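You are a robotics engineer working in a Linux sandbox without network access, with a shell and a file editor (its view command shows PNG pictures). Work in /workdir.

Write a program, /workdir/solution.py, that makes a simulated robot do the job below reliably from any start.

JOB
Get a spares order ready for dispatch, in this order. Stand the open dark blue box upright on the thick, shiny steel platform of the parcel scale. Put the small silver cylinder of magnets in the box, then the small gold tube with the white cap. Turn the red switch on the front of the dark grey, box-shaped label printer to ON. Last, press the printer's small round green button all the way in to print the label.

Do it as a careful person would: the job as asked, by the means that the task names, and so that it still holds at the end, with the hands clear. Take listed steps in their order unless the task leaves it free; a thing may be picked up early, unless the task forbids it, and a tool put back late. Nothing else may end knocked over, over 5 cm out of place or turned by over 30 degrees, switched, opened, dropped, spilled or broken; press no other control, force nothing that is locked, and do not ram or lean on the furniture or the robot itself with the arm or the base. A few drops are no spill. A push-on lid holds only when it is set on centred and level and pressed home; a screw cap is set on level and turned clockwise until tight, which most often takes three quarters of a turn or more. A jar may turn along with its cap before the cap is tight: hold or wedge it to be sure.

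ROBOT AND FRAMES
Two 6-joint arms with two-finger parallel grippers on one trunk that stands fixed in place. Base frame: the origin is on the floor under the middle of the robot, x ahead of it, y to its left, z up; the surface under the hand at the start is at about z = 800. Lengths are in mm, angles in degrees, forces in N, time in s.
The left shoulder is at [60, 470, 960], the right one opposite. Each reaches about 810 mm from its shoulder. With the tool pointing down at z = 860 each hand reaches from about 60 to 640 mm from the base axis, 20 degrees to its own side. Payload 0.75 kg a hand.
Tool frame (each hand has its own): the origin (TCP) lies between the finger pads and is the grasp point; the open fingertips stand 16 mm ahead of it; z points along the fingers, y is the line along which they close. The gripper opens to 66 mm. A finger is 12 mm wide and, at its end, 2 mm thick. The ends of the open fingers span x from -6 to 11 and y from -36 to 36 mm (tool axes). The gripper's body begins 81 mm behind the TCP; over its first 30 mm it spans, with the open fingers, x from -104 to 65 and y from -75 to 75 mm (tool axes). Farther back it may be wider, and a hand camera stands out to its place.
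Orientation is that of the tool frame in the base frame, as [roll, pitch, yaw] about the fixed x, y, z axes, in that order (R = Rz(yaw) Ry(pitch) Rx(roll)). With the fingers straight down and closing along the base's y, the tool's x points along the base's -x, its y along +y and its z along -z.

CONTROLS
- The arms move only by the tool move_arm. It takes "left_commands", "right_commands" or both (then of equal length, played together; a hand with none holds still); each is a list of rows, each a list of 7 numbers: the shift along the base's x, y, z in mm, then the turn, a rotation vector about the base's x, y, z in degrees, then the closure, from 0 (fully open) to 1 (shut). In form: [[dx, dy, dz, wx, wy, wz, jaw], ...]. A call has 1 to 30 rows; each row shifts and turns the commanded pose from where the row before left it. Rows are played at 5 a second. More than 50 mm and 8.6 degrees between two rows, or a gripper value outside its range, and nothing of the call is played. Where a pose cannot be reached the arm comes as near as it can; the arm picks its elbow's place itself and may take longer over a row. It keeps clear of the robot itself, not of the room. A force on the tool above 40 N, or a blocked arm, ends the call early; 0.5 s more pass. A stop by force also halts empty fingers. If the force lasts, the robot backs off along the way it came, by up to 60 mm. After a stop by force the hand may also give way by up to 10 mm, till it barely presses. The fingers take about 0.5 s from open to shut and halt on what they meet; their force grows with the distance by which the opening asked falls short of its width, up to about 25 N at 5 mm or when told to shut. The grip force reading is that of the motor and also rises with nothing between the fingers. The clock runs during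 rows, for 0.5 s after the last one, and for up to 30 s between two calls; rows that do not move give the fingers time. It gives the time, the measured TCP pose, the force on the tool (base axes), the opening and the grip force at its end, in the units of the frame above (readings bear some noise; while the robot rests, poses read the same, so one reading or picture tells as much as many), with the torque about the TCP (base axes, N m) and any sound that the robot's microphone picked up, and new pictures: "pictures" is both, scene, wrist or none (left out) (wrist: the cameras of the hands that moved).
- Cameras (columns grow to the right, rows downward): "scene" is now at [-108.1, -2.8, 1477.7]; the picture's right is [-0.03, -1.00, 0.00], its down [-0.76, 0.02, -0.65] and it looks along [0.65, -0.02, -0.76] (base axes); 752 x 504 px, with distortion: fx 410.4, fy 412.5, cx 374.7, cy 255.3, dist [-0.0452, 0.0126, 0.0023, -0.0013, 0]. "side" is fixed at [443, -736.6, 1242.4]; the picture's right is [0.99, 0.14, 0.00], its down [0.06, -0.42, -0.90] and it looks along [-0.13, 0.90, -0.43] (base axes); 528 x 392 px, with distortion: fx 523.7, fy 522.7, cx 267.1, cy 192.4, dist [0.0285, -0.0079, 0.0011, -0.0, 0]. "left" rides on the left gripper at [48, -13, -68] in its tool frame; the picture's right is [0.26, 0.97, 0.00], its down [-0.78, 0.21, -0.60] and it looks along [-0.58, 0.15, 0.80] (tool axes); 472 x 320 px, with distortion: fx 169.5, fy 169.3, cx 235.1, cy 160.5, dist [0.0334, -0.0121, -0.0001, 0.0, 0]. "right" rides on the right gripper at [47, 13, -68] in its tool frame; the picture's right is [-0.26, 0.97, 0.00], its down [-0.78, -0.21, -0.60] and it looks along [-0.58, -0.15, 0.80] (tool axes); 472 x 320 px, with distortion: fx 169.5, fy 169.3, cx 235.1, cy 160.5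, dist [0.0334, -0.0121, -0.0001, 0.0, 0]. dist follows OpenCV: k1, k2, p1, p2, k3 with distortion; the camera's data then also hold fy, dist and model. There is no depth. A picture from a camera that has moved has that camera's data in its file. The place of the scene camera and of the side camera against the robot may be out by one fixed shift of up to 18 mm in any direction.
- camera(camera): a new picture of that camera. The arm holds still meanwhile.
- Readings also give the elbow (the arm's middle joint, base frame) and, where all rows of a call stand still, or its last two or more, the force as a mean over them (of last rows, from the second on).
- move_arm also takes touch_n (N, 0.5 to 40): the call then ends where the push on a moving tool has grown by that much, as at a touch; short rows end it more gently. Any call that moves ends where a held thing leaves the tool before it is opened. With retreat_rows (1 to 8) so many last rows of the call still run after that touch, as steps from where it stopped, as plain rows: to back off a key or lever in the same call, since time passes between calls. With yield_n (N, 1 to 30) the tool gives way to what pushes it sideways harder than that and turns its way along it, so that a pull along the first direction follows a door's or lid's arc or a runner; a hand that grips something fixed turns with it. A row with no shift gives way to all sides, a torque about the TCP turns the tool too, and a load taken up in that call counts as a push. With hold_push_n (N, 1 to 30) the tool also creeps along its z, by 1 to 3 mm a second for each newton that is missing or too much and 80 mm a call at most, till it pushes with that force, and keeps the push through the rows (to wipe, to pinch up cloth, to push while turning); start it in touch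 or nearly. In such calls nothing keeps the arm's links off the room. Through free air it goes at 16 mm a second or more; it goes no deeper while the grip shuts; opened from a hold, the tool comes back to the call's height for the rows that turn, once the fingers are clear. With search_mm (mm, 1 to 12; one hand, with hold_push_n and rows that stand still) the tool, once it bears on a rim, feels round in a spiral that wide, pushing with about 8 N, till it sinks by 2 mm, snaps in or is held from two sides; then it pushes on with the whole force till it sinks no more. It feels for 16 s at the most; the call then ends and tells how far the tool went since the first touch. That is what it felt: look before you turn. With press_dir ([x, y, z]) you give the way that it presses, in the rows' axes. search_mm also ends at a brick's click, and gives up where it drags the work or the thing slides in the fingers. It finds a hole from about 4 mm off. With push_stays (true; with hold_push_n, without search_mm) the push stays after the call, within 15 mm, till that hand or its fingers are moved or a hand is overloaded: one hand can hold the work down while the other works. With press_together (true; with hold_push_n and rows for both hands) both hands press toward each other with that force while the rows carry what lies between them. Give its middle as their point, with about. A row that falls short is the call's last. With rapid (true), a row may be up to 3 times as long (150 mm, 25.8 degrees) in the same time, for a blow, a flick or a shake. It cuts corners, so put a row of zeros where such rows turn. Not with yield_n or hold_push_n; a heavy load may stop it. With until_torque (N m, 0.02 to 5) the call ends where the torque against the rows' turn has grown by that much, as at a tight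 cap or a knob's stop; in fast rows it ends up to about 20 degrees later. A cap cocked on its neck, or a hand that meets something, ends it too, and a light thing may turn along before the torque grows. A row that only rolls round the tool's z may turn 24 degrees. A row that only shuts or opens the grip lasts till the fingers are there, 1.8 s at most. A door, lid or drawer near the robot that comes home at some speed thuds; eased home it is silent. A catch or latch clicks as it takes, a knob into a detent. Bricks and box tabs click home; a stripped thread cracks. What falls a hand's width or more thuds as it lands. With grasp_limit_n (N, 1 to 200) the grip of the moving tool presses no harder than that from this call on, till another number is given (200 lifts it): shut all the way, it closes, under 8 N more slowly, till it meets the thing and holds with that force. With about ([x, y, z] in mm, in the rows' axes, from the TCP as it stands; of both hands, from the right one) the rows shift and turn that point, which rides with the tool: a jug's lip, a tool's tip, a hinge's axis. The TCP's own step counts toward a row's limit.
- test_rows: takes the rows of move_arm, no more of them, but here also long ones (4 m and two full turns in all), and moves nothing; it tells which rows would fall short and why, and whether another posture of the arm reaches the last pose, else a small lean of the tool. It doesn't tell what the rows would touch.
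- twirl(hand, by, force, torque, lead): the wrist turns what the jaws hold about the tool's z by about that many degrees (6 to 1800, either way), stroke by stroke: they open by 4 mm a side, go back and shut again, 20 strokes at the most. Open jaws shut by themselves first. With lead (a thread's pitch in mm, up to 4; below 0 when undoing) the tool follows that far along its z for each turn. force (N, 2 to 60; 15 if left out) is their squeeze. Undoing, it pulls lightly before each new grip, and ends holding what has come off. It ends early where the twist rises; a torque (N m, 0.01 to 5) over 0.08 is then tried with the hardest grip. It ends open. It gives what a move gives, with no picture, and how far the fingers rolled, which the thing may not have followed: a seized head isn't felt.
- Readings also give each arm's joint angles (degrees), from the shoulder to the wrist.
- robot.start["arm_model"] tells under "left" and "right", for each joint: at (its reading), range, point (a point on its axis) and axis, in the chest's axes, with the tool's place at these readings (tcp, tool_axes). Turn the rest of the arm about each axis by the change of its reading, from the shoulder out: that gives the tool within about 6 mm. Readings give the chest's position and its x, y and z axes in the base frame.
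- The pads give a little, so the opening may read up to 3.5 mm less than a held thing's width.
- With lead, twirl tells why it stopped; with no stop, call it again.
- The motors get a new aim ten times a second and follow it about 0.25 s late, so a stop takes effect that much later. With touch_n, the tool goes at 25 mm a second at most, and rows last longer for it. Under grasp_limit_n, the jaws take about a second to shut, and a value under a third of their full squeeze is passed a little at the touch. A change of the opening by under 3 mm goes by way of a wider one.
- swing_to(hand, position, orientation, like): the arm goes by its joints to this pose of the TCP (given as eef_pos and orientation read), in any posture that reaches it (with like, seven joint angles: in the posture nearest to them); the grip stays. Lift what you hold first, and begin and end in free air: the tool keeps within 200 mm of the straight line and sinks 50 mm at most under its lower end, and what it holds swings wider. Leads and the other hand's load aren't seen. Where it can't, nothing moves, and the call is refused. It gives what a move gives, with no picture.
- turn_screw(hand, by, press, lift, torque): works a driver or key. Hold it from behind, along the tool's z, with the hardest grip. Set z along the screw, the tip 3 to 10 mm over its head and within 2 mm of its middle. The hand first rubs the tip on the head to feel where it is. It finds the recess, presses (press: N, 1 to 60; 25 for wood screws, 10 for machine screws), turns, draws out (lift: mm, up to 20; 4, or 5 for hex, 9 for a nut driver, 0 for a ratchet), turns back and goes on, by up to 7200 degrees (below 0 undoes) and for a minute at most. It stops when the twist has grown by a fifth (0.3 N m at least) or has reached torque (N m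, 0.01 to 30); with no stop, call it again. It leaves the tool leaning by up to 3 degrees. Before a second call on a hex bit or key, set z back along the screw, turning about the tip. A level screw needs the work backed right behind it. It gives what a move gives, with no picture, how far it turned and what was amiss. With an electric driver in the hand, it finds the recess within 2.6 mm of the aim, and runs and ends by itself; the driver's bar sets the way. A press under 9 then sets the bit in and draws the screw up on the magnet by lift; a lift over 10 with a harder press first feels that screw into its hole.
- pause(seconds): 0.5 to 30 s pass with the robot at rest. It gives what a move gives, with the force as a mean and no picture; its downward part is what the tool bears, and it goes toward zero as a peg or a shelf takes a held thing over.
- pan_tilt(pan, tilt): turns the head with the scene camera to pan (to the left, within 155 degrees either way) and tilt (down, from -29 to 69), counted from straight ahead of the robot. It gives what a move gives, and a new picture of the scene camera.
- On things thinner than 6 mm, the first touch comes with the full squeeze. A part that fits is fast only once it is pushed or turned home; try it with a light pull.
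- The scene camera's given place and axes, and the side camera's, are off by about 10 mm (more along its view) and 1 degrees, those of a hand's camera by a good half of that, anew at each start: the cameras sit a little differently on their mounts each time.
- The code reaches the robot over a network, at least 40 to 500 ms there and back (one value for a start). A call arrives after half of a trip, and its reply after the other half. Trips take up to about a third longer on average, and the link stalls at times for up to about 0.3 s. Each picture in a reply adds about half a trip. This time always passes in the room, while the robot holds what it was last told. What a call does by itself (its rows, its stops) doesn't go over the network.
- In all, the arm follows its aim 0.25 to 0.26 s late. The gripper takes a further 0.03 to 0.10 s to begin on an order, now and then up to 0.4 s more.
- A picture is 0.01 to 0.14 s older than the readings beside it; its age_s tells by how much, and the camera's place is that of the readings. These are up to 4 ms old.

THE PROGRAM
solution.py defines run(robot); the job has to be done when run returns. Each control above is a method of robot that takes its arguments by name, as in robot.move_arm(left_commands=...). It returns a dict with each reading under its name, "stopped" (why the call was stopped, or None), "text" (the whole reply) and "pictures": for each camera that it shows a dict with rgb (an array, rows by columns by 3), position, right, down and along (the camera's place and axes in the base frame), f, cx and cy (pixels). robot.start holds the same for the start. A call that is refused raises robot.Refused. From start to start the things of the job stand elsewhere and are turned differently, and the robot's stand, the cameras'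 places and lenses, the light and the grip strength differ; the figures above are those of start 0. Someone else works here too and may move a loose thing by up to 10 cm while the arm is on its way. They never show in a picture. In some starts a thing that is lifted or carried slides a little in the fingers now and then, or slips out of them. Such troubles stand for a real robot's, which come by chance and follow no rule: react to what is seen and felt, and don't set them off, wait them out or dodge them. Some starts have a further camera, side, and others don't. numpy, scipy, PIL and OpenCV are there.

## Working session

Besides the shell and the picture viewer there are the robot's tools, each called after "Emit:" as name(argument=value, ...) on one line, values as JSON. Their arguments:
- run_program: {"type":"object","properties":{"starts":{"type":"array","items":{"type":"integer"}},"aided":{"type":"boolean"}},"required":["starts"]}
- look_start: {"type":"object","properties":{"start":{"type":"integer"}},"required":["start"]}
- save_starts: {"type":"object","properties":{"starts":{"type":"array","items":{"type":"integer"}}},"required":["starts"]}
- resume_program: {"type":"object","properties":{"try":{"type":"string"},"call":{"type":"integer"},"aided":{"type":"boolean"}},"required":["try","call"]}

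Start 0 reads:
t: 0.0
left_eef_pos: [348.0, 67.3, 1029.8]
left_orientation: [179.5, -0.4, 179.9]
left_force: [0.7, 0.5, 0.5]
left_ft_torque: [0.04, 0.03, 0.02]
left_width: 65.9
left_grip_force: 0.1
left_joint angles: [54.4, 29.6, 0.0, 53.1, 0.1, 98.0, 54.3]
left_elbow: [176.1, 307.1, 1191.1]
right_eef_pos: [279.8, -217.5, 1124.6]
right_orientation: [-179.5, -0.3, 180.0]
right_force: [0.4, -0.2, -0.5]
right_ft_torque: [0.06, -0.03, 0.01]
right_width: 65.9
right_grip_force: 0.0
right_joint angles: [49.0, -3.1, 0.0, 81.2, 0.0, 102.4, 48.9]
right_elbow: [87.9, -437.0, 1263.0]
chest position: [-0.0, 0.0, 960.0]
chest axes: [[1.0, 0.0, 0.0], [0.0, 1.0, 0.0], [0.0, 0.0, 1.0]]
head pan, tilt: [-1.6, 49.5]
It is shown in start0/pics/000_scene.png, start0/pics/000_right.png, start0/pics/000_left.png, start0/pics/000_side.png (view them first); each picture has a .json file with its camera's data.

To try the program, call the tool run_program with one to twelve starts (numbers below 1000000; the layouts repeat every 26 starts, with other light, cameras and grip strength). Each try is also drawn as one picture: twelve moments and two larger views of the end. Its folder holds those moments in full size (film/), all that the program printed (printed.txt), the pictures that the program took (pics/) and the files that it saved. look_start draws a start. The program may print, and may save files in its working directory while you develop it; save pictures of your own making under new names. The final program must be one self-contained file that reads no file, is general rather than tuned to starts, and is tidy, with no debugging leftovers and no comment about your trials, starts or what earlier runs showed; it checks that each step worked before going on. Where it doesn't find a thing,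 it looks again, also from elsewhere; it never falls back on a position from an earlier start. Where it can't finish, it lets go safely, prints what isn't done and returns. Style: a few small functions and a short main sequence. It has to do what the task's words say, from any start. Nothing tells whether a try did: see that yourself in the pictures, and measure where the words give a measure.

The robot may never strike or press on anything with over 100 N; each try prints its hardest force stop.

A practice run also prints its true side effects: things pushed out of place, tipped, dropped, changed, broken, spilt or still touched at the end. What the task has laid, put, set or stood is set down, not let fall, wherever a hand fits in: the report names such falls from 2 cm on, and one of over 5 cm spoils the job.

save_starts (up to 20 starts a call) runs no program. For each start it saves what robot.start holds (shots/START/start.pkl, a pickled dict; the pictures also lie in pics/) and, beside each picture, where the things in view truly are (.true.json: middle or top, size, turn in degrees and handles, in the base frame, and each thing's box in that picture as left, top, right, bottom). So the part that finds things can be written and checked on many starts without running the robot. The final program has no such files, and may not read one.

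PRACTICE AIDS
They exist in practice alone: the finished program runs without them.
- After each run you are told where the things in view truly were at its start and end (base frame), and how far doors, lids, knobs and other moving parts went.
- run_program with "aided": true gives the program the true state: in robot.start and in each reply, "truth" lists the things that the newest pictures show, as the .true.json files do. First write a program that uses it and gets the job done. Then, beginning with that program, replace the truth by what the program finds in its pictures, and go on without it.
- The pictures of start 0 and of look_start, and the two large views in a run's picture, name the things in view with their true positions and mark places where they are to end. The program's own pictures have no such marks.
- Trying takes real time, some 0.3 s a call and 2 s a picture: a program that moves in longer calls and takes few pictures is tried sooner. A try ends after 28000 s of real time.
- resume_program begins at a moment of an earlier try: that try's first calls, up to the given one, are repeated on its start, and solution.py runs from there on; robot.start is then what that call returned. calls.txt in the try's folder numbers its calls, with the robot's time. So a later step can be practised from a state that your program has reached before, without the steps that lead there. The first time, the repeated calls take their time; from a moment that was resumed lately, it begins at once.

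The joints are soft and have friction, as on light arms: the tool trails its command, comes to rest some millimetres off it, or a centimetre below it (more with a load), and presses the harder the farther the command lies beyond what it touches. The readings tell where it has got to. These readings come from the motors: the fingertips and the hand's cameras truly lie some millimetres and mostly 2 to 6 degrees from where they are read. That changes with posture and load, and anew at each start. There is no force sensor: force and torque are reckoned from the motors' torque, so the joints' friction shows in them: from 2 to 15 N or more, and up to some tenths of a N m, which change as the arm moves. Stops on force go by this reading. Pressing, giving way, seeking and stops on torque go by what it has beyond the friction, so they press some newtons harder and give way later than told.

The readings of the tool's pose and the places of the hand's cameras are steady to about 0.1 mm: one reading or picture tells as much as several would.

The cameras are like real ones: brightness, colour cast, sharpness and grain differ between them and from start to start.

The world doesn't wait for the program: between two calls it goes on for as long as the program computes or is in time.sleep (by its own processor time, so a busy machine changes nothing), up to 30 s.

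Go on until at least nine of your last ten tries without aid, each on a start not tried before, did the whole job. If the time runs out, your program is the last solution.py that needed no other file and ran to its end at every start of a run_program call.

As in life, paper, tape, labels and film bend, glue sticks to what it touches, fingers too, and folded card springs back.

```bash
cd /workdir; ls -laR . | head -50; cat start0/pics/*.json; nproc; free -g; python3 -c "import cv2, scipy, numpy; print(cv2.__version__, scipy.__version__, numpy.__version__)"; pip list 2>/dev/null
```

```text
.:
total 16
drwxr-xr-x  4 agent agent 4096 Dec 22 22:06 .
drwxr-xr-x 22 root  root  4096 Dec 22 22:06 ..
drwxr-xr-x  2 agent agent 4096 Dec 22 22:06 pics
drwxr-xr-x  3 agent agent 4096 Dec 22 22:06 start0

./pics:
total 8
drwxr-xr-x 2 agent agent 4096 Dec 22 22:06 .
drwxr-xr-x 4 agent agent 4096 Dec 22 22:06 ..

./start0:
total 12
drwxr-xr-x 3 agent agent 4096 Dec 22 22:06 .
drwxr-xr-x 4 agent agent 4096 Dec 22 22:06 ..
drwxr-xr-x 2 agent agent 4096 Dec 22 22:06 pics

./start0/pics:
total 1292
drwxr-xr-x 2 agent agent   4096 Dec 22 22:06 .
drwxr-xr-x 3 agent agent   4096 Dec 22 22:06 ..
-rw-r--r-- 1 agent agent    268 Jan  1  1970 000_left.json
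-rw-r--r-- 1 agent agent 169496 Jan  1  1970 000_left.png
-rw-r--r-- 1 agent agent    275 Jan  1  1970 000_right.json
-rw-r--r-- 1 agent agent 241098 Jan  1  1970 000_right.png
-rw-r--r-- 1 agent agent    274 Jan  1  1970 000_scene.json
-rw-r--r-- 1 agent agent 554033 Jan  1  1970 000_scene.png
-rw-r--r-- 1 agent agent    271 Jan  1  1970 000_side.json
-rw-r--r-- 1 agent agent 327412 Jan  1  1970 000_side.png
{"position": [301.5, 53.8, 1098.1], "right": [-0.2545, 0.967, 0.0113], "down": [0.7803, 0.1984, 0.593], "along": [0.5712, 0.1597, -0.805], "f": 169.5, "cx": 235.1, "cy": 160.5, "fy": 169.3, "dist": [0.0334, -0.0121, -0.0001, 0.0, 0], "model": "radial", "age_s": 0.023}{"position": [233.4, -204.2, 1192.9], "right": [0.2551, 0.9669, -0.0086], "down": [0.7789, -0.2003, 0.5943], "along": [0.5729, -0.1584, -0.8042], "f": 169.5, "cx": 235.1, "cy": 160.5, "fy": 169.3, "dist": [0.0334, -0.0121, -0.0001, 0.0, 0], "model": "radial", "age_s": 0.028}{"position": [-108.1, -2.8, 1477.7], "right": [-0.0283, -0.9996, 0.0], "down": [-0.76, 0.0215, -0.6495], "along": [0.6493, -0.0184, -0.7603], "f": 410.4, "cx": 374.7, "cy": 255.3, "fy": 412.5, "dist": [-0.0452, 0.0126, 0.0023, -0.0013, 0], "model": "radial", "age_s": 0.027}{"position": [443.0, -736.6, 1242.4], "right": [0.9904, 0.1383, 0.0], "down": [0.059, -0.4228, -0.9043], "along": [-0.1251, 0.8956, -0.4269], "f": 523.7, "cx": 267.1, "cy": 192.4, "fy": 522.7, "dist": [0.0285, -0.0079, 0.0011, -0.0, 0], "model": "radial", "age_s": 0.079}2
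               total        used        free      shared  buff/cache   available
Mem:               3           0           3           0           0           3
Swap:              0           0           0
4.12.0 1.16.1 2.3.5
```

View /workdir/start0/pics/000_scene.png

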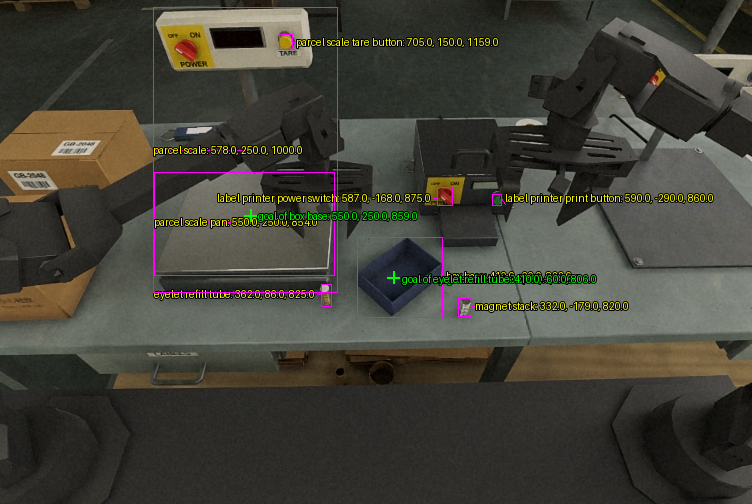

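View /workdir/start0/pics/000_right.png

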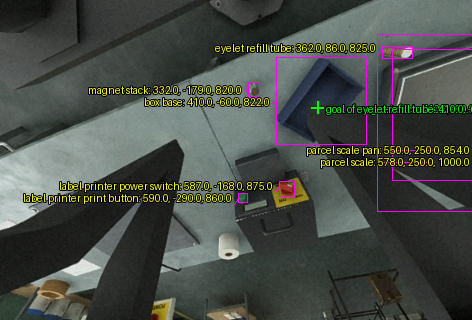

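View /workdir/start0/pics/000_left.png

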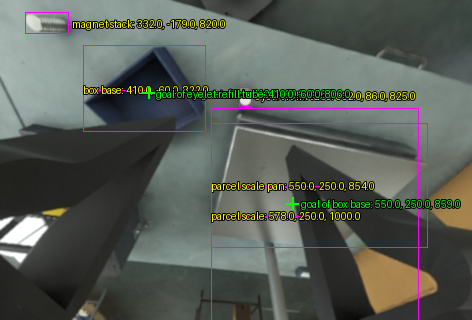

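View /workdir/start0/pics/000_side.png

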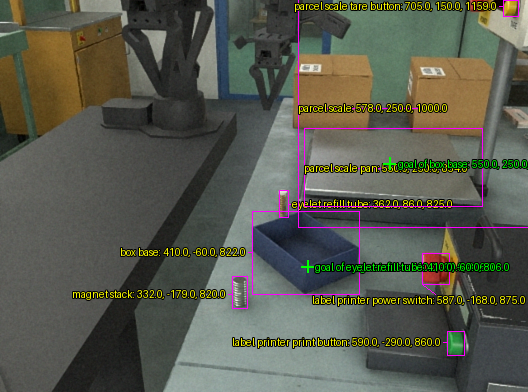

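Emit:
save_starts(starts=[0,1,2,3,4,5,6,7,8,9,10,11,12,13,14,15,16,17,18,19])

```text
shots/0: start.pkl, pics/000_scene.true.json, pics/000_right.true.json, pics/000_left.true.json, pics/000_side.true.json
shots/1: start.pkl, pics/000_scene.true.json, pics/000_right.true.json, pics/000_left.true.json, pics/000_side.true.json
shots/2: start.pkl, pics/000_scene.true.json, pics/000_right.true.json, pics/000_left.true.json, pics/000_side.true.json
shots/3: start.pkl, pics/000_scene.true.json, pics/000_right.true.json, pics/000_left.true.json, pics/000_side.true.json
shots/4: start.pkl, pics/000_scene.true.json, pics/000_right.true.json, pics/000_left.true.json, pics/000_side.true.json
shots/5: start.pkl, pics/000_scene.true.json, pics/000_right.true.json, pics/000_left.true.json, pics/000_side.true.json
shots/6: start.pkl, pics/000_scene.true.json, pics/000_right.true.json, pics/000_left.true.json, pics/000_side.true.json
shots/7: start.pkl, pics/000_scene.true.json, pics/000_right.true.json, pics/000_left.true.json, pics/000_side.true.json
shots/8: start.pkl, pics/000_scene.true.json, pics/000_right.true.json, pics/000_left.true.json, pics/000_side.true.json
shots/9: start.pkl, pics/000_scene.true.json, pics/000_right.true.json, pics/000_left.true.json, pics/000_side.true.json
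shots/10: start.pkl, pics/000_scene.true.json, pics/000_right.true.json, pics/000_left.true.json, pics/000_side.true.json
shots/11: start.pkl, pics/000_scene.true.json, pics/000_right.true.json, pics/000_left.true.json, pics/000_side.true.json
shots/12: start.pkl, pics/000_scene.true.json, pics/000_right.true.json, pics/000_left.true.json, pics/000_side.true.json
shots/13: start.pkl, pics/000_scene.true.json, pics/000_right.true.json, pics/000_left.true.json, pics/000_side.true.json
shots/14: start.pkl, pics/000_scene.true.json, pics/000_right.true.json, pics/000_left.true.json, pics/000_side.true.json
shots/15: start.pkl, pics/000_scene.true.json, pics/000_right.true.json, pics/000_left.true.json, pics/000_side.true.json
shots/16: start.pkl, pics/000_scene.true.json, pics/000_right.true.json, pics/000_left.true.json, pics/000_side.true.json
shots/17: start.pkl, pics/000_scene.true.json, pics/000_right.true.json, pics/000_left.true.json, pics/000_side.true.json
shots/18: start.pkl, pics/000_scene.true.json, pics/000_right.true.json, pics/000_left.true.json, pics/000_side.true.json
shots/19: start.pkl, pics/000_scene.true.json, pics/000_right.true.json, pics/000_left.true.json, pics/000_side.true.json
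```

```bash
cd /workdir; ls shots/0 shots/0/pics; cat shots/0/pics/000_scene.true.json; echo; python3 -c "
import pickle
s=pickle.load(open('shots/0/start.pkl','rb'))
for k,v in s.items():
    if k=='pictures':
        for c,p in v.items(): print(c,{a:(b if a!='rgb' else b.shape) for a,b in p.items()})
    else: print(k,':',v)
"
```

```text
shots/0:
pics
start.pkl

shots/0/pics:
000_left.json
000_left.png
000_left.true.json
000_right.json
000_right.png
000_right.true.json
000_scene.json
000_scene.png
000_scene.true.json
000_side.json
000_side.png
000_side.true.json
{"time_s": 0.0, "things": [{"name": "box base", "centre": [410.0, -60.0, 822.0], "size": [140.0, 100.0, 45.0], "yaw": 131.0, "tilt": 0, "foot_top_z": [800.0, 845.0], "box": [357, 237, 442, 317]}, {"name": "parcel scale platform", "top": [550.0, 250.0, 859.0], "size": [320.0, 280.0], "yaw": -90.0}, {"name": "magnet stack", "centre": [332.0, -179.0, 820.0], "size": [18.0, 18.0, 40.0], "yaw": 172.0, "tilt": 0, "foot_top_z": [800.0, 840.0], "box": [458, 298, 471, 316]}, {"name": "eyelet refill tube", "centre": [362.0, 86.0, 825.0], "size": [16.0, 16.0, 50.0], "yaw": -142.0, "tilt": 0, "foot_top_z": [800.0, 850.0], "box": [321, 284, 331, 306]}, {"name": "label printer power switch", "centre": [587.0, -168.0, 875.0], "handles": [[579.0, -168.0, 875.0]], "moves": "turns", "axis": [1.0, 0.0, 0.0], "pivot": [600.0, -168.0, 875.0], "now": 0.0, "shut_open": [0.0, 90.0], "box": [437, 187, 452, 205]}, {"name": "label printer print button", "centre": [590.0, -290.0, 860.0], "handles": [[583.0, -290.0, 860.0]], "moves": "slides", "axis": [1.0, 0.0, 0.0], "now": -0.0, "shut_open": [0.0, 5.0], "box": [492, 194, 501, 205]}, {"name": "parcel scale pan", "centre": [550.0, 250.0, 854.0], "moves": "slides", "axis": [0.0, 0.0, -1.0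], "now": 1.2, "shut_open": [-2.0, 10.0], "box": [154, 172, 334, 275]}, {"name": "parcel scale", "centre": [578.0, 250.0, 1000.0], "size": [340.0, 375.0, 400.0], "yaw": -90.0, "tilt": 0, "foot_top_z": [800.0, 1200.0], "box": [153, 7, 337, 292]}, {"name": "parcel scale tare button", "centre": [705.0, 150.0, 1159.0], "handles": [[698.0, 150.0, 1159.0]], "moves": "slides", "axis": [1.0, 0.0, 0.0], "now": -0.0, "shut_open": [0.0, 5.0], "box": [279, 34, 292, 49]}]}
stopped : None
text : t: 0.0
left_eef_pos: [348.0, 67.3, 1029.8]
left_orientation: [179.5, -0.4, 179.9]
left_force: [0.7, 0.5, 0.5]
left_ft_torque: [0.04, 0.03, 0.02]
left_width: 65.9
left_grip_force: 0.1
left_joint angles: [54.4, 29.6, 0.0, 53.1, 0.1, 98.0, 54.3]
left_elbow: [176.1, 307.1, 1191.1]
right_eef_pos: [279.8, -217.5, 1124.6]
right_orientation: [-179.5, -0.3, 180.0]
right_force: [0.4, -0.2, -0.5]
right_ft_torque: [0.06, -0.03, 0.01]
right_width: 65.9
right_grip_force: 0.0
right_joint angles: [49.0, -3.1, 0.0, 81.2, 0.0, 102.4, 48.9]
right_elbow: [87.9, -437.0, 1263.0]
chest position: [-0.0, 0.0, 960.0]
chest axes: [[1.0, 0.0, 0.0], [0.0, 1.0, 0.0], [0.0, 0.0, 1.0]]
head pan, tilt: [-1.6, 49.5]
t : 0.0
left_eef_pos : [348.0, 67.3, 1029.8]
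left_orientation : [179.5, -0.4, 179.9]
left_force : [0.7, 0.5, 0.5]
left_ft_torque : [0.04, 0.03, 0.02]
left_width : 65.9
left_grip_force : 0.1
left_joint angles : [54.4, 29.6, 0.0, 53.1, 0.1, 98.0, 54.3]
left_elbow : [176.1, 307.1, 1191.1]
right_eef_pos : [279.8, -217.5, 1124.6]
right_orientation : [-179.5, -0.3, 180.0]
right_force : [0.4, -0.2, -0.5]
right_ft_torque : [0.06, -0.03, 0.01]
right_width : 65.9
right_grip_force : 0.0
right_joint angles : [49.0, -3.1, 0.0, 81.2, 0.0, 102.4, 48.9]
right_elbow : [87.9, -437.0, 1263.0]
chest position : [-0.0, 0.0, 960.0]
chest axes : [[1.0, 0.0, 0.0], [0.0, 1.0, 0.0], [0.0, 0.0, 1.0]]
head pan, tilt : [-1.6, 49.5]
scene {'position': array([-108.1,   -2.8, 1477.7]), 'right': array([-0.0283, -0.9996,  0.    ]), 'down': array([-0.76  ,  0.0215, -0.6495]), 'along': array([ 0.6493, -0.0184, -0.7603]), 'f': 410.4, 'cx': 374.7, 'cy': 255.3, 'fy': 412.5, 'dist': array([-0.0452,  0.0126,  0.0023, -0.0013,  0.    ]), 'model': 'radial', 'age_s': 0.027, 'rgb': (504, 752, 3)}
right {'position': array([ 233.4, -204.2, 1192.9]), 'right': array([ 0.2551,  0.9669, -0.0086]), 'down': array([ 0.7789, -0.2003,  0.5943]), 'along': array([ 0.5729, -0.1584, -0.8042]), 'f': 169.5, 'cx': 235.1, 'cy': 160.5, 'fy': 169.3, 'dist': array([ 0.0334, -0.0121, -0.0001,  0.    ,  0.    ]), 'model': 'radial', 'age_s': 0.028, 'rgb': (320, 472, 3)}
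left {'position': array([ 301.5,   53.8, 1098.1]), 'right': array([-0.2545,  0.967 ,  0.0113]), 'down': array([0.7803, 0.1984, 0.593 ]), 'along': array([ 0.5712,  0.1597, -0.805 ]), 'f': 169.5, 'cx': 235.1, 'cy': 160.5, 'fy': 169.3, 'dist': array([ 0.0334, -0.0121, -0.0001,  0.    ,  0.    ]), 'model': 'radial', 'age_s': 0.023, 'rgb': (320, 472, 3)}
side {'position': array([ 443. , -736.6, 1242.4]), 'right': array([0.9904, 0.1383, 0.    ]), 'down': array([ 0.059 , -0.4228, -0.9043]), 'along': array([-0.1251,  0.8956, -0.4269]), 'f': 523.7, 'cx': 267.1, 'cy': 192.4, 'fy': 522.7, 'dist': array([ 0.0285, -0.0079,  0.0011, -0.    ,  0.    ]), 'model': 'radial', 'age_s': 0.079, 'rgb': (392, 528, 3)}
arm_model : {'left': {'at': [54.41, 29.59, 0.0, 53.1, 0.07, 98.02, 54.28], 'range': [[-175.0, 175.0], [-104.0, 70.0], [0.0, 0.0], [2.0, 178.0], [-175.0, 175.0], [-105.0, 126.0], [-175.0, 175.0]], 'point': [[60.0, 470.0, -48.1], [60.0, 470.0, 0.0], [60.0, 470.0, 0.0], [176.4, 307.4, 231.5], [291.8, 146.1, 256.9], [349.5, 65.5, 269.7], [348.7, 66.4, 164.9]], 'axis': [[0.0, 0.0, -1.0], [0.8132, 0.582, 0.0], [0.0, 0.0, 0.0], [0.8132, 0.582, 0.0], [-0.5773, 0.8066, -0.1273], [0.8133, 0.5819, -0.0012], [0.0082, -0.0093, 0.9999]], 'slides': [False, False, False, False, False, False, False], 'tcp': [348.0, 67.3, 69.9], 'tool_axes': [[-1.0, 0.0015, 0.0074], [0.0016, 1.0, 0.0093], [-0.0074, 0.0093, -0.9999]]}, 'right': {'at': [48.97, -3.08, 0.0, 81.23, -0.04, 102.43, 48.89], 'range': [[-175.0, 175.0], [-104.0, 70.0], [0.0, 0.0], [2.0, 178.0], [-175.0, 175.0], [-105.0, 126.0], [-175.0, 175.0]], 'point': [[60.0, -470.0, -48.0], [60.0, -470.0, 0.0], [60.0, -470.0, 0.0], [88.5, -437.3, 302.8], [216.9, -289.7, 343.8], [281.2, -215.8, 364.4], [280.6, -216.7, 259.6]], 'axis': [[0.0, 0.0, 1.0], [-0.7543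, 0.6565, 0.0], [0.0, 0.0, 0.0], [-0.7543, 0.6565, 0.0], [0.6425, 0.7383, 0.2053], [-0.7542, 0.6566, -0.0008], [-0.0062, -0.0082, -0.9999]], 'slides': [False, False, False, False, False, False, False], 'tcp': [280.0, -217.5, 164.6], 'tool_axes': [[-1.0, -0.0004, 0.0054], [-0.0005, 1.0, -0.0082], [-0.0054, -0.0082, -1.0]]}}
```

Emit:
save_starts(starts=[20,21,22,23,24,25,26,27,28,29,30,31,32,33,34,35,36,37,38,39])

```text
shots/20: start.pkl, pics/000_scene.true.json, pics/000_right.true.json, pics/000_left.true.json, pics/000_side.true.json
shots/21: start.pkl, pics/000_scene.true.json, pics/000_right.true.json, pics/000_left.true.json, pics/000_side.true.json
shots/22: start.pkl, pics/000_scene.true.json, pics/000_right.true.json, pics/000_left.true.json, pics/000_side.true.json
shots/23: start.pkl, pics/000_scene.true.json, pics/000_right.true.json, pics/000_left.true.json, pics/000_side.true.json
shots/24: start.pkl, pics/000_scene.true.json, pics/000_right.true.json, pics/000_left.true.json, pics/000_side.true.json
shots/25: start.pkl, pics/000_scene.true.json, pics/000_right.true.json, pics/000_left.true.json, pics/000_side.true.json
shots/26: start.pkl, pics/000_scene.true.json, pics/000_right.true.json, pics/000_left.true.json, pics/000_side.true.json
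shots/27: start.pkl, pics/000_scene.true.json, pics/000_right.true.json, pics/000_left.true.json, pics/000_side.true.json
shots/28: start.pkl, pics/000_scene.true.json, pics/000_right.true.json, pics/000_left.true.json, pics/000_side.true.json
shots/29: start.pkl, pics/000_scene.true.json, pics/000_right.true.json, pics/000_left.true.json, pics/000_side.true.json
shots/30: start.pkl, pics/000_scene.true.json, pics/000_right.true.json, pics/000_left.true.json, pics/000_side.true.json
shots/31: start.pkl, pics/000_scene.true.json, pics/000_right.true.json, pics/000_left.true.json, pics/000_side.true.json
shots/32: start.pkl, pics/000_scene.true.json, pics/000_right.true.json, pics/000_left.true.json, pics/000_side.true.json
shots/33: start.pkl, pics/000_scene.true.json, pics/000_right.true.json, pics/000_left.true.json, pics/000_side.true.json
shots/34: start.pkl, pics/000_scene.true.json, pics/000_right.true.json, pics/000_left.true.json, pics/000_side.true.json
shots/35: start.pkl, pics/000_scene.true.json, pics/000_right.true.json, pics/000_left.true.json, pics/000_side.true.json
shots/36: start.pkl, pics/000_scene.true.json, pics/000_right.true.json, pics/000_left.true.json, pics/000_side.true.json
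shots/37: start.pkl, pics/000_scene.true.json, pics/000_right.true.json, pics/000_left.true.json, pics/000_side.true.json
shots/38: start.pkl, pics/000_scene.true.json, pics/000_right.true.json, pics/000_left.true.json, pics/000_side.true.json
shots/39: start.pkl, pics/000_scene.true.json, pics/000_right.true.json, pics/000_left.true.json, pics/000_side.true.json
```

```bash
cd /workdir; mkdir -p dev; cat > dev/summ.py <<'E'
import pickle,json,glob,os,sys
for i in sorted(int(x) for x in os.listdir('shots')):
    s=pickle.load(open(f'shots/{i}/start.pkl','rb'))
    T={}
    for f in glob.glob(f'shots/{i}/pics/*.true.json'):
        for t in json.load(open(f))['things']: T[t['name']]=t
    print(i,list(s['pictures']),'L',s['left_eef_pos'],'R',s['right_eef_pos'],s['head pan, tilt'],s['chest position'],s['pictures']['scene']['position'],s['pictures']['scene']['f'],s['pictures']['scene']['rgb'].shape,s['pictures']['left']['f'],s['pictures']['left']['rgb'].shape)
    for n,t in sorted(T.items()):
        if n in('parcel scale pan','parcel scale tare button','parcel scale'): continue
        print('    ',n,t.get('centre',t.get('top')),t.get('size'),t.get('yaw'),t.get('tilt'),t.get('axis'),t.get('now'),t.get('shut_open'))
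E
python3 dev/summ.py | head -200
```

```text
0 ['scene', 'right', 'left', 'side'] L [348.0, 67.3, 1029.8] R [279.8, -217.5, 1124.6] [-1.6, 49.5] [-0.0, 0.0, 960.0] [-108.1   -2.8 1477.7] 410.4 (504, 752, 3) 169.5 (320, 472, 3)
     box base [410.0, -60.0, 822.0] [140.0, 100.0, 45.0] 131.0 0 None None None
     eyelet refill tube [362.0, 86.0, 825.0] [16.0, 16.0, 50.0] -142.0 0 None None None
     label printer power switch [587.0, -168.0, 875.0] None None None [1.0, 0.0, 0.0] 0.0 [0.0, 90.0]
     label printer print button [590.0, -290.0, 860.0] None None None [1.0, 0.0, 0.0] -0.0 [0.0, 5.0]
     magnet stack [332.0, -179.0, 820.0] [18.0, 18.0, 40.0] 172.0 0 None None None
     parcel scale platform [550.0, 250.0, 859.0] [320.0, 280.0] -90.0 None None None None
1 ['scene', 'right', 'left', 'side'] L [326.9, 137.1, 1030.8] R [357.3, -218.6, 1057.6] [17.1, 53.3] [-0.0, -0.0, 960.1] [-117.5   27.6 1471.3] 327.8 (504, 752, 3) 169.5 (320, 472, 3)
     box base [530.0, 31.0, 822.0] [140.0, 100.0, 45.0] 27.0 0 None None None
     eyelet refill tube [348.0, 127.0, 825.0] [16.0, 16.0, 50.0] 120.0 0 None None None
     label printer lid [705.0, -170.0, 918.0] None None None [0.0, 1.0, 0.0] -0.0 [0.0, 100.0]
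     label printer power switch [587.0, -118.0, 875.0] None None None [1.0, 0.0, 0.0] 0.0 [0.0, 90.0]
     label printer print button [590.0, -240.0, 860.0] None None None [1.0, 0.0, 0.0] -0.0 [0.0, 5.0]
     magnet stack [372.0, 13.0, 820.0] [18.0, 18.0, 40.0] 20.0 0 None None None
     parcel scale platform [550.0, 300.0, 859.0] [320.0, 280.0] -90.0 None None None None
2 ['scene', 'right', 'left', 'side'] L [286.5, 48.3, 1086.0] R [382.7, -270.7, 1082.4] [4.5, 53.5] [-0.0, -0.1, 959.9] [-114.     7.4 1470.9] 404.7 (504, 752, 3) 169.5 (320, 472, 3)
     box base [392.0, -75.0, 822.0] [140.0, 100.0, 45.0] 81.0 0 None None None
     eyelet refill tube [313.0, 194.0, 825.0] [16.0, 16.0, 50.0] 12.0 0 None None None
     label printer lid [655.0, -220.0, 918.0] None None None [0.0, 1.0, 0.0] -0.0 [0.0, 100.0]
     label printer power switch [537.0, -168.0, 875.0] None None None [1.0, 0.0, 0.0] 0.0 [0.0, 90.0]
     label printer print button [540.0, -290.0, 860.0] None None None [1.0, 0.0, 0.0] -0.0 [0.0, 5.0]
     magnet stack [349.0, -205.0, 820.0] [18.0, 18.0, 40.0] -30.0 0 None None None
     parcel scale platform [500.0, 250.0, 859.0] [320.0, 280.0] -90.0 None None None None
3 ['scene', 'right', 'left', 'side'] L [282.5, 67.0, 1066.2] R [290.3, -202.3, 1129.0] [11.4, 54.3] [0.1, -0.1, 960.0] [-116.7   18.2 1469.6] 350.1 (504, 752, 3) 169.5 (320, 472, 3)
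     box base [374.0, -34.0, 822.0] [140.0, 100.0, 45.0] -16.0 0 None None None
     eyelet refill tube [290.0, 129.0, 825.0] [16.0, 16.0, 50.0] -141.0 0 None None None
     label printer power switch [587.0, -168.0, 875.0] None None None [1.0, 0.0, 0.0] 0.0 [0.0, 90.0]
     label printer print button [590.0, -290.0, 860.0] None None None [1.0, 0.0, 0.0] -0.0 [0.0, 5.0]
     magnet stack [347.0, -174.0, 820.0] [18.0, 18.0, 40.0] 95.0 0 None None None
     parcel scale platform [550.0, 250.0, 859.0] [320.0, 280.0] -90.0 None None None None
4 ['scene', 'right', 'left', 'side'] L [287.6, 40.9, 1076.8] R [308.0, -283.6, 1125.9] [13.6, 46.2] [0.2, -0.1, 959.9] [-106.7   24.3 1483.4] 305.3 (504, 752, 3) 169.5 (320, 472, 3)
     box base [278.0, -144.0, 822.0] [140.0, 100.0, 45.0] 94.0 0 None None None
     eyelet refill tube [236.0, 135.0, 825.0] [16.0, 16.0, 50.0] -8.0 0 None None None
     label printer lid [655.0, -270.0, 918.0] None None None [0.0, 1.0, 0.0] -0.0 [0.0, 100.0]
     label printer power switch [537.0, -218.0, 875.0] None None None [1.0, 0.0, 0.0] 0.0 [0.0, 90.0]
     label printer print button [540.0, -340.0, 860.0] None None None [1.0, 0.0, 0.0] -0.0 [0.0, 5.0]
     magnet stack [371.0, -175.0, 820.0] [18.0, 18.0, 40.0] -114.0 0 None None None
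     parcel scale platform [500.0, 200.0, 859.0] [320.0, 280.0] -90.0 None None None None
     parcel scale power switch [652.0, 290.0, 1149.0] None None None [1.0, 0.0, 0.0] 0.0 [0.0, 90.0]
5 ['scene', 'right', 'left', 'side'] L [392.3, 616.4, 1016.2] R [337.0, -342.8, 1129.6] [6.8, 43.9] [-0.1, 0.2, 959.9] [-101.8   12.4 1487.6] 331.0 (504, 752, 3) 169.5 (320, 472, 3)
     box base [484.0, -105.0, 822.0] [140.0, 100.0, 45.0] -37.0 0 None None None
     dispatch bench labels drawer [441.0, 350.0, 681.0] None None None [-1.0, 0.0, 0.0] 0.0 [0.0, 328.0]
     eyelet refill tube [348.0, 22.0, 825.0] [16.0, 16.0, 50.0] 3.0 0 None None None
     label printer lid [705.0, -270.0, 918.0] None None None [0.0, 1.0, 0.0] -0.0 [0.0, 100.0]
     label printer power switch [587.0, -218.0, 875.0] None None None [1.0, 0.0, 0.0] 0.0 [0.0, 90.0]
     label printer print button [590.0, -340.0, 860.0] None None None [1.0, 0.0, 0.0] -0.0 [0.0, 5.0]
     magnet stack [307.0, -342.0, 820.0] [18.0, 18.0, 40.0] -40.0 0 None None None
     parcel scale platform [550.0, 200.0, 859.0] [320.0, 280.0] -90.0 None None None None
     sample carton [750.0, 670.0, 875.0] [260.0, 200.0, 150.0] -92.0 0 None None None
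6 ['scene', 'right', 'left', 'side'] L [284.5, 58.5, 1057.2] R [307.3, -284.4, 1124.2] [-0.9, 55.9] [-0.0, 0.1, 959.9] [-1.173e+02 -1.400e+00  1.467e+03] 322.7 (504, 752, 3) 169.5 (320, 472, 3)
     box base [375.0, -63.0, 822.0] [140.0, 100.0, 45.0] -1.0 0 None None None
     eyelet refill tube [315.0, 41.0, 825.0] [16.0, 16.0, 50.0] -172.0 0 None None None
     label printer lid [655.0, -220.0, 918.0] None None None [0.0, 1.0, 0.0] -0.0 [0.0, 100.0]
     label printer power switch [537.0, -168.0, 875.0] None None None [1.0, 0.0, 0.0] 0.0 [0.0, 90.0]
     label printer print button [540.0, -290.0, 860.0] None None None [1.0, 0.0, 0.0] -0.0 [0.0, 5.0]
     magnet stack [238.0, -201.0, 820.0] [18.0, 18.0, 40.0] -171.0 0 None None None
     parcel scale platform [500.0, 250.0, 859.0] [320.0, 280.0] -90.0 None None None None
7 ['scene', 'right', 'left', 'side'] L [289.3, 18.6, 1059.9] R [341.1, -242.2, 1032.6] [12.5, 42.5] [0.1, 0.0, 959.9] [-101.9   23.3 1490.3] 302.2 (504, 752, 3) 169.5 (320, 472, 3)
     box base [438.0, -131.0, 822.0] [140.0, 100.0, 45.0] -84.0 0 None None None
     eyelet refill tube [320.0, 218.0, 825.0] [16.0, 16.0, 50.0] 0.0 0 None None None
     label printer lid [705.0, -270.0, 918.0] None None None [0.0, 1.0, 0.0] -0.0 [0.0, 100.0]
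     label printer power switch [587.0, -218.0, 875.0] None None None [1.0, 0.0, 0.0] 0.0 [0.0, 90.0]
     label printer print button [590.0, -340.0, 860.0] None None None [1.0, 0.0, 0.0] -0.0 [0.0, 5.0]
     magnet stack [300.0, -286.0, 820.0] [18.0, 18.0, 40.0] 173.0 0 None None None
     parcel scale platform [550.0, 200.0, 859.0] [320.0, 280.0] -90.0 None None None None
8 ['scene', 'right', 'left', 'side'] L [345.5, 79.7, 1030.5] R [309.8, -172.8, 1113.7] [6.5, 54.7] [0.0, -0.1, 960.0] [-116.1   10.4 1469. ] 401.4 (504, 752, 3) 169.5 (320, 472, 3)
     box base [478.0, -47.0, 822.0] [140.0, 100.0, 45.0] -32.0 0 None None None
     eyelet refill tube [340.0, 153.0, 825.0] [16.0, 16.0, 50.0] -110.0 0 None None None
     label printer lid [705.0, -220.0, 918.0] None None None [0.0, 1.0, 0.0] -0.0 [0.0, 100.0]
     label printer power switch [587.0, -168.0, 875.0] None None None [1.0, 0.0, 0.0] 0.0 [0.0, 90.0]
     label printer print button [590.0, -290.0, 860.0] None None None [1.0, 0.0, 0.0] -0.0 [0.0, 5.0]
     magnet stack [292.0, -84.0, 820.0] [18.0, 18.0, 40.0] -116.0 0 None None None
     parcel scale platform [550.0, 250.0, 859.0] [320.0, 280.0] -90.0 None None None None
9 ['scene', 'right', 'left', 'side'] L [348.4, 64.6, 1030.0] R [363.3, -293.9, 1091.8] [3.3, 47.4] [0.0, 0.0, 959.9] [-105.5    5.8 1481.3] 299.3 (504, 752, 3) 169.5 (320, 472, 3)
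     box base [340.0, -12.0, 822.0] [140.0, 100.0, 45.0] -153.0 0 None None None
     eyelet refill tube [329.0, 182.0, 825.0] [16.0, 16.0, 50.0] -76.0 0 None None None
     label printer lid [705.0, -220.0, 918.0] None None None [0.0, 1.0, 0.0] -0.0 [0.0, 100.0]
     label printer power switch [587.0, -168.0, 875.0] None None None [1.0, 0.0, 0.0] 0.0 [0.0, 90.0]
     label printer print button [590.0, -290.0, 860.0] None None None [1.0, 0.0, 0.0] -0.0 [0.0, 5.0]
     magnet stack [343.0, -224.0, 820.0] [18.0, 18.0, 40.0] -134.0 0 None None None
     parcel scale platform [550.0, 250.0, 859.0] [320.0, 280.0] -90.0 None None None None
10 ['scene', 'right', 'left', 'side'] L [334.3, 117.6, 1030.8] R [341.6, -241.2, 1032.1] [5.6, 55.5] [-0.1, 0.1, 959.8] [-117.2    8.8 1467.7] 328.6 (504, 752, 3) 169.5 (320, 472, 3)
     box base [333.0, -16.0, 822.0] [140.0, 100.0, 45.0] -79.0 0 None None None
     eyelet refill tube [346.0, 180.0, 825.0] [16.0, 16.0, 50.0] 53.0 0 None None None
     label printer lid [705.0, -220.0, 918.0] None None None [0.0, 1.0, 0.0] -0.0 [0.0, 100.0]
     label printer power switch [587.0, -168.0, 875.0] None None None [1.0, 0.0, 0.0] 0.0 [0.0, 90.0]
     label printer print button [590.0, -290.0, 860.0] None None None [1.0, 0.0, 0.0] -0.0 [0.0, 5.0]
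     magnet stack [465.0, -65.0, 820.0] [18.0, 18.0, 40.0] 170.0 0 None None None
     parcel scale platform [550.0, 250.0, 859.0] [320.0, 280.0] -90.0 None None None None
     parcel scale power switch [702.0, 340.0, 1149.0] None None None [1.0, 0.0, 0.0] 0.0 [0.0, 90.0]
11 ['scene', 'right', 'left', 'side'] L [289.9, -6.4, 1028.4] R [429.0, -366.4, 1053.7] [7.3, 59.1] [0.1, -0.1, 959.9] [-123.    10.8 1462.2] 334.4 (504, 752, 3) 169.5 (320, 472, 3)
     box base [394.0, -117.0, 822.0] [140.0, 100.0, 45.0] 90.0 0 None None None
     code scanner power switch [706.0, -680.0, 1050.0] None None None [1.0, 0.0, 0.0] 0.0 [0.0, 90.0]
     eyelet refill tube [254.0, 40.0, 825.0] [16.0, 16.0, 50.0] 60.0 0 None None None
     label printer lid [655.0, -270.0, 918.0] None None None [0.0, 1.0, 0.0] -0.0 [0.0, 100.0]
     label printer power switch [537.0, -218.0, 875.0] None None None [1.0, 0.0, 0.0] 0.0 [0.0, 90.0]
     label printer print button [540.0, -340.0, 860.0] None None None [1.0, 0.0, 0.0] -0.0 [0.0, 5.0]
     magnet stack [308.0, -117.0, 820.0] [18.0, 18.0, 40.0] 64.0 0 None None None
     parcel scale platform [500.0, 200.0, 859.0] [320.0, 280.0] -90.0 None None None None
12 ['scene', 'right', 'left', 'side'] L [351.9, 44.2, 1029.4] R [319.6, -269.8, 1125.0] [5.0, 50.9] [-0.1, -0.2, 960.1] [-110.2    8.6 1475.3] 405.4 (504, 752, 3) 169.5 (320, 472, 3)
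     box base [473.0, -59.0, 822.0] [140.0, 100.0, 45.0] -12.0 0 None None None
     eyelet refill tube [348.0, 106.0, 825.0] [16.0, 16.0, 50.0] 61.0 0 None None None
     label printer power switch [637.0, -168.0, 875.0] None None None [1.0, 0.0, 0.0] 0.0 [0.0, 90.0]
     label printer print button [640.0, -290.0, 860.0] None None None [1.0, 0.0, 0.0] -0.0 [0.0, 5.0]
     magnet stack [456.0, -248.0, 820.0] [18.0, 18.0, 40.0] -49.0 0 None None None
     parcel scale platform [600.0, 250.0, 859.0] [320.0, 280.0] -90.0 None None None None
13 ['scene', 'right', 'left', 'side'] L [341.1, 95.9, 1029.8] R [282.6, -213.5, 1155.8] [17.6, 59.7] [0.0, 0.0, 960.0] [-127.2   25.4 1461.4] 336.4 (504, 752, 3) 169.5 (320, 472, 3)
     box base [420.0, -24.0, 822.0] [140.0, 100.0, 45.0] -46.0 0 None None None
     eyelet refill tube [286.0, 95.0, 825.0] [16.0, 16.0, 50.0] 57.0 0 None None None
     label printer power switch [587.0, -168.0, 875.0] None None None [1.0, 0.0, 0.0] 0.0 [0.0, 90.0]
     label printer print button [590.0, -290.0, 860.0] None None None [1.0, 0.0, 0.0] -0.0 [0.0, 5.0]
     magnet stack [383.0, -273.0, 820.0] [18.0, 18.0, 40.0] 38.0 0 None None None
     parcel scale platform [550.0, 250.0, 859.0] [320.0, 280.0] -90.0 None None None None
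14 ['scene', 'right', 'left', 'side'] L [348.8, 60.1, 1029.7] R [279.8, -217.4, 1145.3] [-3.6, 47.4] [0.1, 0.1, 959.7] [-105.5   -6.4 1481.4] 378.8 (504, 752, 3) 169.5 (320, 472, 3)
     box base [366.0, -74.0, 822.0] [140.0, 100.0, 45.0] 83.0 0 None None None
     eyelet refill tube [297.0, 44.0, 825.0] [16.0, 16.0, 50.0] 159.0 0 None None None
     label printer lid [655.0, -270.0, 918.0] None None None [0.0, 1.0, 0.0] -0.0 [0.0, 100.0]
     label printer power switch [537.0, -218.0, 875.0] None None None [1.0, 0.0, 0.0] 0.0 [0.0, 90.0]
     label printer print button [540.0, -340.0, 860.0] None None None [1.0, 0.0, 0.0] -0.0 [0.0, 5.0]
     magnet stack [256.0, -146.0, 820.0] [18.0, 18.0, 40.0] 10.0 0 None None None
     parcel scale platform [500.0, 200.0, 859.0] [320.0, 280.0] -90.0 None None None None
     parcel scale power switch [652.0, 290.0, 1149.0] None None None [1.0, 0.0, 0.0] 0.0 [0.0, 90.0]
15 ['scene', 'right', 'left', 'side'] L [351.7, 41.4, 1029.4] R [278.3, -219.4, 1134.7] [-10.2, 59.8] [0.1, -0.0, 959.8] [-124.7  -14.8 1461.3] 349.6 (504, 752, 3) 169.5 (320, 472, 3)
     box base [442.0, -117.0, 822.0] [140.0, 100.0, 45.0] 28.0 0 None None None
     eyelet refill tube [304.0, 109.0, 825.0] [16.0, 16.0, 50.0] -2.0 0 None None None
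     label printer lid [655.0, -270.0, 918.0] None None None [0.0, 1.0, 0.0] -0.0 [0.0, 100.0]
     label printer power switch [537.0, -218.0, 875.0] None None None [1.0, 0.0, 0.0] 0.0 [0.0, 90.0]
     label printer print button [540.0, -340.0, 860.0] None None None [1.0, 0.0, 0.0] -0.0 [0.0, 5.0]
     magnet stack [245.0, -152.0, 820.0] [18.0, 18.0, 40.0] 148.0 0 None None None
     parcel scale platform [500.0, 200.0, 859.0] [320.0, 280.0] -90.0 None None None None
     parcel scale power switch [652.0, 290.0, 1149.0] None None None [1.0, 0.0, 0.0] 0.0 [0.0, 90.0]
16 ['scene', 'right', 'left', 'side'] L [287.6, 41.1, 1075.9] R [358.0, -368.9, 1131.5] [11.2, 45.0] [-0.1, -0.1, 960.2] [-104.3   20.3 1485.6] 337.4 (504, 752, 3) 169.5 (320, 472, 3)
     box base [394.0, -111.0, 822.0] [140.0, 100.0, 45.0] -172.0 0 None None None
     eyelet refill tube [315.0, 101.0, 825.0] [16.0, 16.0, 50.0] 44.0 0 None None None
     label printer lid [705.0, -270.0, 918.0] None None None [0.0, 1.0, 0.0] -0.0 [0.0, 100.0]
     label printer power switch [587.0, -218.0, 875.0] None None None [1.0, 0.0, 0.0] 0.0 [0.0, 90.0]
     label printer print button [590.0, -340.0, 860.0] None None None [1.0, 0.0, 0.0] -0.0 [0.0, 5.0]
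     magnet stack [309.0, -235.0, 820.0] [18.0, 18.0, 40.0] -86.0 0 None None None
     parcel scale platform [550.0, 200.0, 859.0] [320.0, 280.0] -90.0 None None None None
17 ['scene', 'right', 'left', 'side'] L [347.3, 70.5, 1029.6] R [328.2, -259.4, 1079.1] [10.0, 60.2] [0.1, -0.1, 960.0] [-125.4   14.5 1460.5] 303.0 (504, 752, 3) 169.5 (320, 472, 3)
     box base [369.0, -59.0, 822.0] [140.0, 100.0, 45.0] 3.0 0 None None None
     eyelet refill tube [269.0, 135.0, 825.0] [16.0, 16.0, 50.0] 84.0 0 None None None
     label printer lid [655.0, -220.0, 918.0] None None None [0.0, 1.0, 0.0] -0.0 [0.0, 100.0]
     label printer power switch [537.0, -168.0, 875.0] None None None [1.0, 0.0, 0.0] 0.0 [0.0, 90.0]
     label printer print button [540.0, -290.0, 860.0] None None None [1.0, 0.0, 0.0] -0.0 [0.0, 5.0]
     magnet stack [342.0, -268.0, 820.0] [18.0, 18.0, 40.0] -69.0 0 None None None
     parcel scale platform [500.0, 250.0, 859.0] [320.0, 280.0] -90.0 None None None None
     parcel scale power switch [652.0, 340.0, 1149.0] None None None [1.0, 0.0, 0.0] 0.0 [0.0, 90.0]
18 ['scene', 'right', 'left', 'side'] L [289.3, 16.9, 1052.7] R [304.5, -286.7, 1158.4] [16.2, 44.5] [-0.2, -0.0, 959.8] [-105.9   29.4 1486.5] 319.1 (504, 752, 3) 169.5 (320, 472, 3)
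     box base [352.0, -143.0, 822.0] [140.0, 100.0, 45.0] 167.0 0 None None None
     eyelet refill tube [305.0, 20.0, 825.0] [16.0, 16.0, 50.0] 67.0 0 None None None
     label printer power switch [587.0, -168.0, 875.0] None None None [1.0, 0.0, 0.0] 0.0 [0.0, 90.0]
     label printer print button [590.0, -290.0, 860.0] None None None [1.0, 0.0, 0.0] -0.0 [0.0, 5.0]
     magnet stack [440.0, -257.0, 820.0] [18.0, 18.0, 40.0] -106.0 0 None None None
     parcel scale platform [550.0, 250.0, 859.0] [320.0, 280.0] -90.0 None None None None
19 ['scene', 'right', 'left', 'side'] L [347.8, 66.1, 1029.1] R [261.5, -124.4, 1071.6] [19.4, 48.2] [-0.1, 0.1, 960.0] [-112.1   33.5 1479.9] 338.7 (504, 752, 3) 169.5 (320, 472, 3)
     box base [381.0, -73.0, 822.0] [140.0, 100.0, 45.0] -155.0 0 None None None
     eyelet refill tube [334.0, 149.0, 825.0] [16.0, 16.0, 50.0] 79.0 0 None None None
     label printer lid [705.0, -170.0, 918.0] None None None [0.0, 1.0, 0.0] -0.0 [0.0, 100.0]
     label printer power switch [587.0, -118.0, 875.0] None None None [1.0, 0.0, 0.0] 0.0 [0.0, 90.0]
     label printer print button [590.0, -240.0, 860.0] None None None [1.0, 0.0, 0.0] -0.0 [0.0, 5.0]
     magnet stack [493.0, -95.0, 820.0] [18.0, 18.0, 40.0] -119.0 0 None None None
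     parcel scale platform [550.0, 300.0, 859.0] [320.0, 280.0] -90.0 None None None None
20 ['scene', 'right', 'left', 'side'] L [288.9, 28.4, 1051.7] R [325.5, -262.6, 1119.5] [13.5, 53.9] [0.2, -0.1, 959.8] [-116.8   21.7 1470.3] 342.9 (504, 752, 3) 169.5 (320, 472, 3)
     box base [357.0, -138.0, 822.0] [140.0, 100.0, 45.0] -91.0 0 None None None
     eyelet refill tube [279.0, 184.0, 825.0] [16.0, 16.0, 50.0] -177.0 0 None None None
     label printer lid [655.0, -220.0, 918.0] None None None [0.0, 1.0, 0.0] -0.0 [0.0, 100.0]
     label printer power switch [537.0, -168.0, 875.0] None None None [1.0, 0.0, 0.0] 0.0 [0.0, 90.0]
     label printer print button [540.0, -290.0, 860.0] None None None [1.0, 0.0, 0.0] -0.0 [0.0, 5.0]
     magnet stack [280.0, -174.0, 820.0] [18.0, 18.0, 40.0] 25.0 0 None None None
     parcel scale platform [500.0, 250.0, 859.0] [320.0, 280.0] -90.0 None None None None
21 ['scene', 'right', 'left', 'side'] L [287.1, 43.8, 1078.7] R [304.7, -180.9, 1072.4] [6.2, 49.9] [0.0, -0.1, 960.0] [-109.1   10.6 1477. ] 321.9 (504, 752, 3) 169.5 (320, 472, 3)
     box base [504.0, -48.0, 822.0] [140.0, 100.0, 45.0] 116.0 0 None None None
     eyelet refill tube [297.0, 116.0, 825.0] [16.0, 16.0, 50.0] 47.0 0 None None None
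     label printer lid [705.0, -220.0, 918.0] None None None [0.0, 1.0, 0.0] -0.0 [0.0, 100.0]
     label printer power switch [587.0, -168.0, 875.0] None None None [1.0, 0.0, 0.0] 0.0 [0.0, 90.0]
     label printer print button [590.0, -290.0, 860.0] None None None [1.0, 0.0, 0.0] -0.0 [0.0, 5.0]
     magnet stack [386.0, -130.0, 820.0] [18.0, 18.0, 40.0] 171.0 0 None None None
     parcel scale platform [550.0, 250.0, 859.0] [320.0, 280.0] -90.0 None None None None
22 ['scene', 'right', 'left', 'side'] L [350.6, 52.5, 1029.5] R [388.8, -255.4, 1058.2] [4.3, 53.4] [-0.0, -0.0, 960.1] [-113.8    7.1 1471. ] 351.3 (504, 752, 3) 169.5 (320, 472, 3)
     box base [451.0, -71.0, 822.0] [140.0, 100.0, 45.0] 155.0 0 None None None
     eyelet refill tube [320.0, 51.0, 825.0] [16.0, 16.0, 50.0] -8.0 0 None None None
     label printer lid [705.0, -270.0, 918.0] None None None [0.0, 1.0, 0.0] -0.0 [0.0, 100.0]
     label printer power switch [587.0, -218.0, 875.0] None None None [1.0, 0.0, 0.0] 0.0 [0.0, 90.0]
     label printer print button [590.0, -340.0, 860.0] None None None [1.0, 0.0, 0.0] -0.0 [0.0, 5.0]
     magnet stack [489.0, -173.0, 820.0] [18.0, 18.0, 40.0] -118.0 0 None None None
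     parcel scale platform [550.0, 200.0, 859.0] [320.0, 280.0] -90.0 None None None None
     parcel scale power switch [702.0, 290.0, 1149.0] None None None [1.0, 0.0, 0.0] 0.0 [0.0, 90.0]
23 ['scene', 'right', 'left', 'side'] L [352.0, 39.9, 1029.0] R [339.7, -244.3, 1099.0] [10.8, 41.9] [-0.0, -0.1, 960.0] [-100.6   20.4 1491.5] 310.2 (504, 752, 3) 169.5 (320, 472, 3)
     box base [373.0, -74.0, 822.0] [140.0, 100.0, 45.0] -20.0 0 None None None
     eyelet refill tube [357.0, 78.0, 825.0] [16.0, 16.0, 50.0] 157.0 0 None None None
     label printer lid [705.0, -270.0, 918.0] None None None [0.0, 1.0, 0.0] -0.0 [0.0, 100.0]
     label printer power switch [587.0, -218.0, 875.0] None None None [1.0, 0.0, 0.0] 0.0 [0.0, 90.0]
     label printer print button [590.0, -340.0, 860.0] None None None [1.0, 0.0, 0.0] -0.0 [0.0, 5.0]
     magnet stack [370.0, -240.0, 820.0] [18.0, 18.0, 40.0] -132.0 0 None None None
     parcel scale platform [550.0, 200.0, 859.0] [320.0, 280.0] -90.0 None None None None
     parcel scale power switch [702.0, 290.0, 1149.0] None None None [1.0, 0.0, 0.0] 0.0 [0.0, 90.0]
24 ['scene', 'right', 'left', 'side'] L [284.0, 60.9, 1068.8] R [285.1, -210.7, 1146.7] [17.6, 45.8] [-0.1, 0.1, 960.0] [-108.1   31.3 1484.3] 336.0 (504, 752, 3) 169.5 (320, 472, 3)
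     box base [394.0, -12.0, 822.0] [140.0, 100.0, 45.0] -148.0 0 None None None
     eyelet refill tube [294.0, 197.0, 825.0] [16.0, 16.0, 50.0] -122.0 0 None None NoneTraceback (most recent call last):
  File "/workdir/dev/summ.py", line 10, in <module>
    print('    ',n,t.get('centre',t.get('top')),t.get('size'),t.get('yaw'),t.get('tilt'),t.get('axis'),t.get('now'),t.get('shut_open'))
    ~~~~~^^^^^^^^^^^^^^^^^^^^^^^^^^^^^^^^^^^^^^^^^^^^^^^^^^^^^^^^^^^^^^^^^^^^^^^^^^^^^^^^^^^^^^^^^^^^^^^^^^^^^^^^^^^^^^^^^^^^^^^^^^^^^^
BrokenPipeError: [Errno 32] Broken pipe
```

```bash
cd /workdir; cat > dev/summ.py <<'E'
import pickle,json,glob,os,sys
for i in sorted(int(x) for x in os.listdir('shots')):
    if i<24: continue
    s=pickle.load(open(f'shots/{i}/start.pkl','rb'))
    T={}
    for f in glob.glob(f'shots/{i}/pics/*.true.json'):
        for t in json.load(open(f))['things']: T[t['name']]=t
    g=lambda n:[int(v) for v in T[n].get('centre',T[n].get('top'))[:2]] if n in T else None
    print(i,len(s['pictures']),'box',g('box base'),T['box base']['yaw'],'mag',g('magnet stack'),'tube',g('eyelet refill tube'),'sw',g('label printer power switch'),'pl',g('parcel scale platform'))
E
python3 dev/summ.py
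python3 - <<'E'
import cv2,numpy as np
ims=[cv2.imread(f'/workdir/shots/{i}/pics/000_scene.png') for i in (1,4,5,11,12,20)]
cv2.imwrite('/workdir/dev/m.png',np.vstack([np.hstack(ims[i:i+2]) for i in (0,2,4)]))
E
```

```text
24 4 box [394, -12] -148.0 mag [338, -160] tube [294, 197] sw [587, -168] pl [550, 250]
25 4 box [445, -17] -121.0 mag [256, 17] tube [241, 283] sw [537, -118] pl [500, 300]
26 4 box [410, -60] 131.0 mag [332, -179] tube [362, 86] sw [587, -168] pl [550, 250]
27 4 box [530, 31] 27.0 mag [372, 13] tube [348, 127] sw [587, -118] pl [550, 300]
28 4 box [392, -75] 81.0 mag [349, -205] tube [313, 194] sw [537, -168] pl [500, 250]
29 4 box [374, -34] -16.0 mag [347, -174] tube [290, 129] sw [587, -168] pl [550, 250]
30 4 box [278, -144] 94.0 mag [371, -175] tube [236, 135] sw [537, -218] pl [500, 200]
31 4 box [484, -105] -37.0 mag [307, -342] tube [348, 22] sw [587, -218] pl [550, 200]
32 4 box [375, -63] -1.0 mag [238, -201] tube [315, 41] sw [537, -168] pl [500, 250]
33 4 box [438, -131] -84.0 mag [300, -286] tube [320, 218] sw [587, -218] pl [550, 200]
34 4 box [478, -47] -32.0 mag [292, -84] tube [340, 153] sw [587, -168] pl [550, 250]
35 4 box [340, -12] -153.0 mag [343, -224] tube [329, 182] sw [587, -168] pl [550, 250]
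36 4 box [333, -16] -79.0 mag [465, -65] tube [346, 180] sw [587, -168] pl [550, 250]
37 4 box [394, -117] 90.0 mag [308, -117] tube [254, 40] sw [537, -218] pl [500, 200]
38 4 box [473, -59] -12.0 mag [456, -248] tube [348, 106] sw [637, -168] pl [600, 250]
39 4 box [420, -24] -46.0 mag [383, -273] tube [286, 95] sw [587, -168] pl [550, 250]
```

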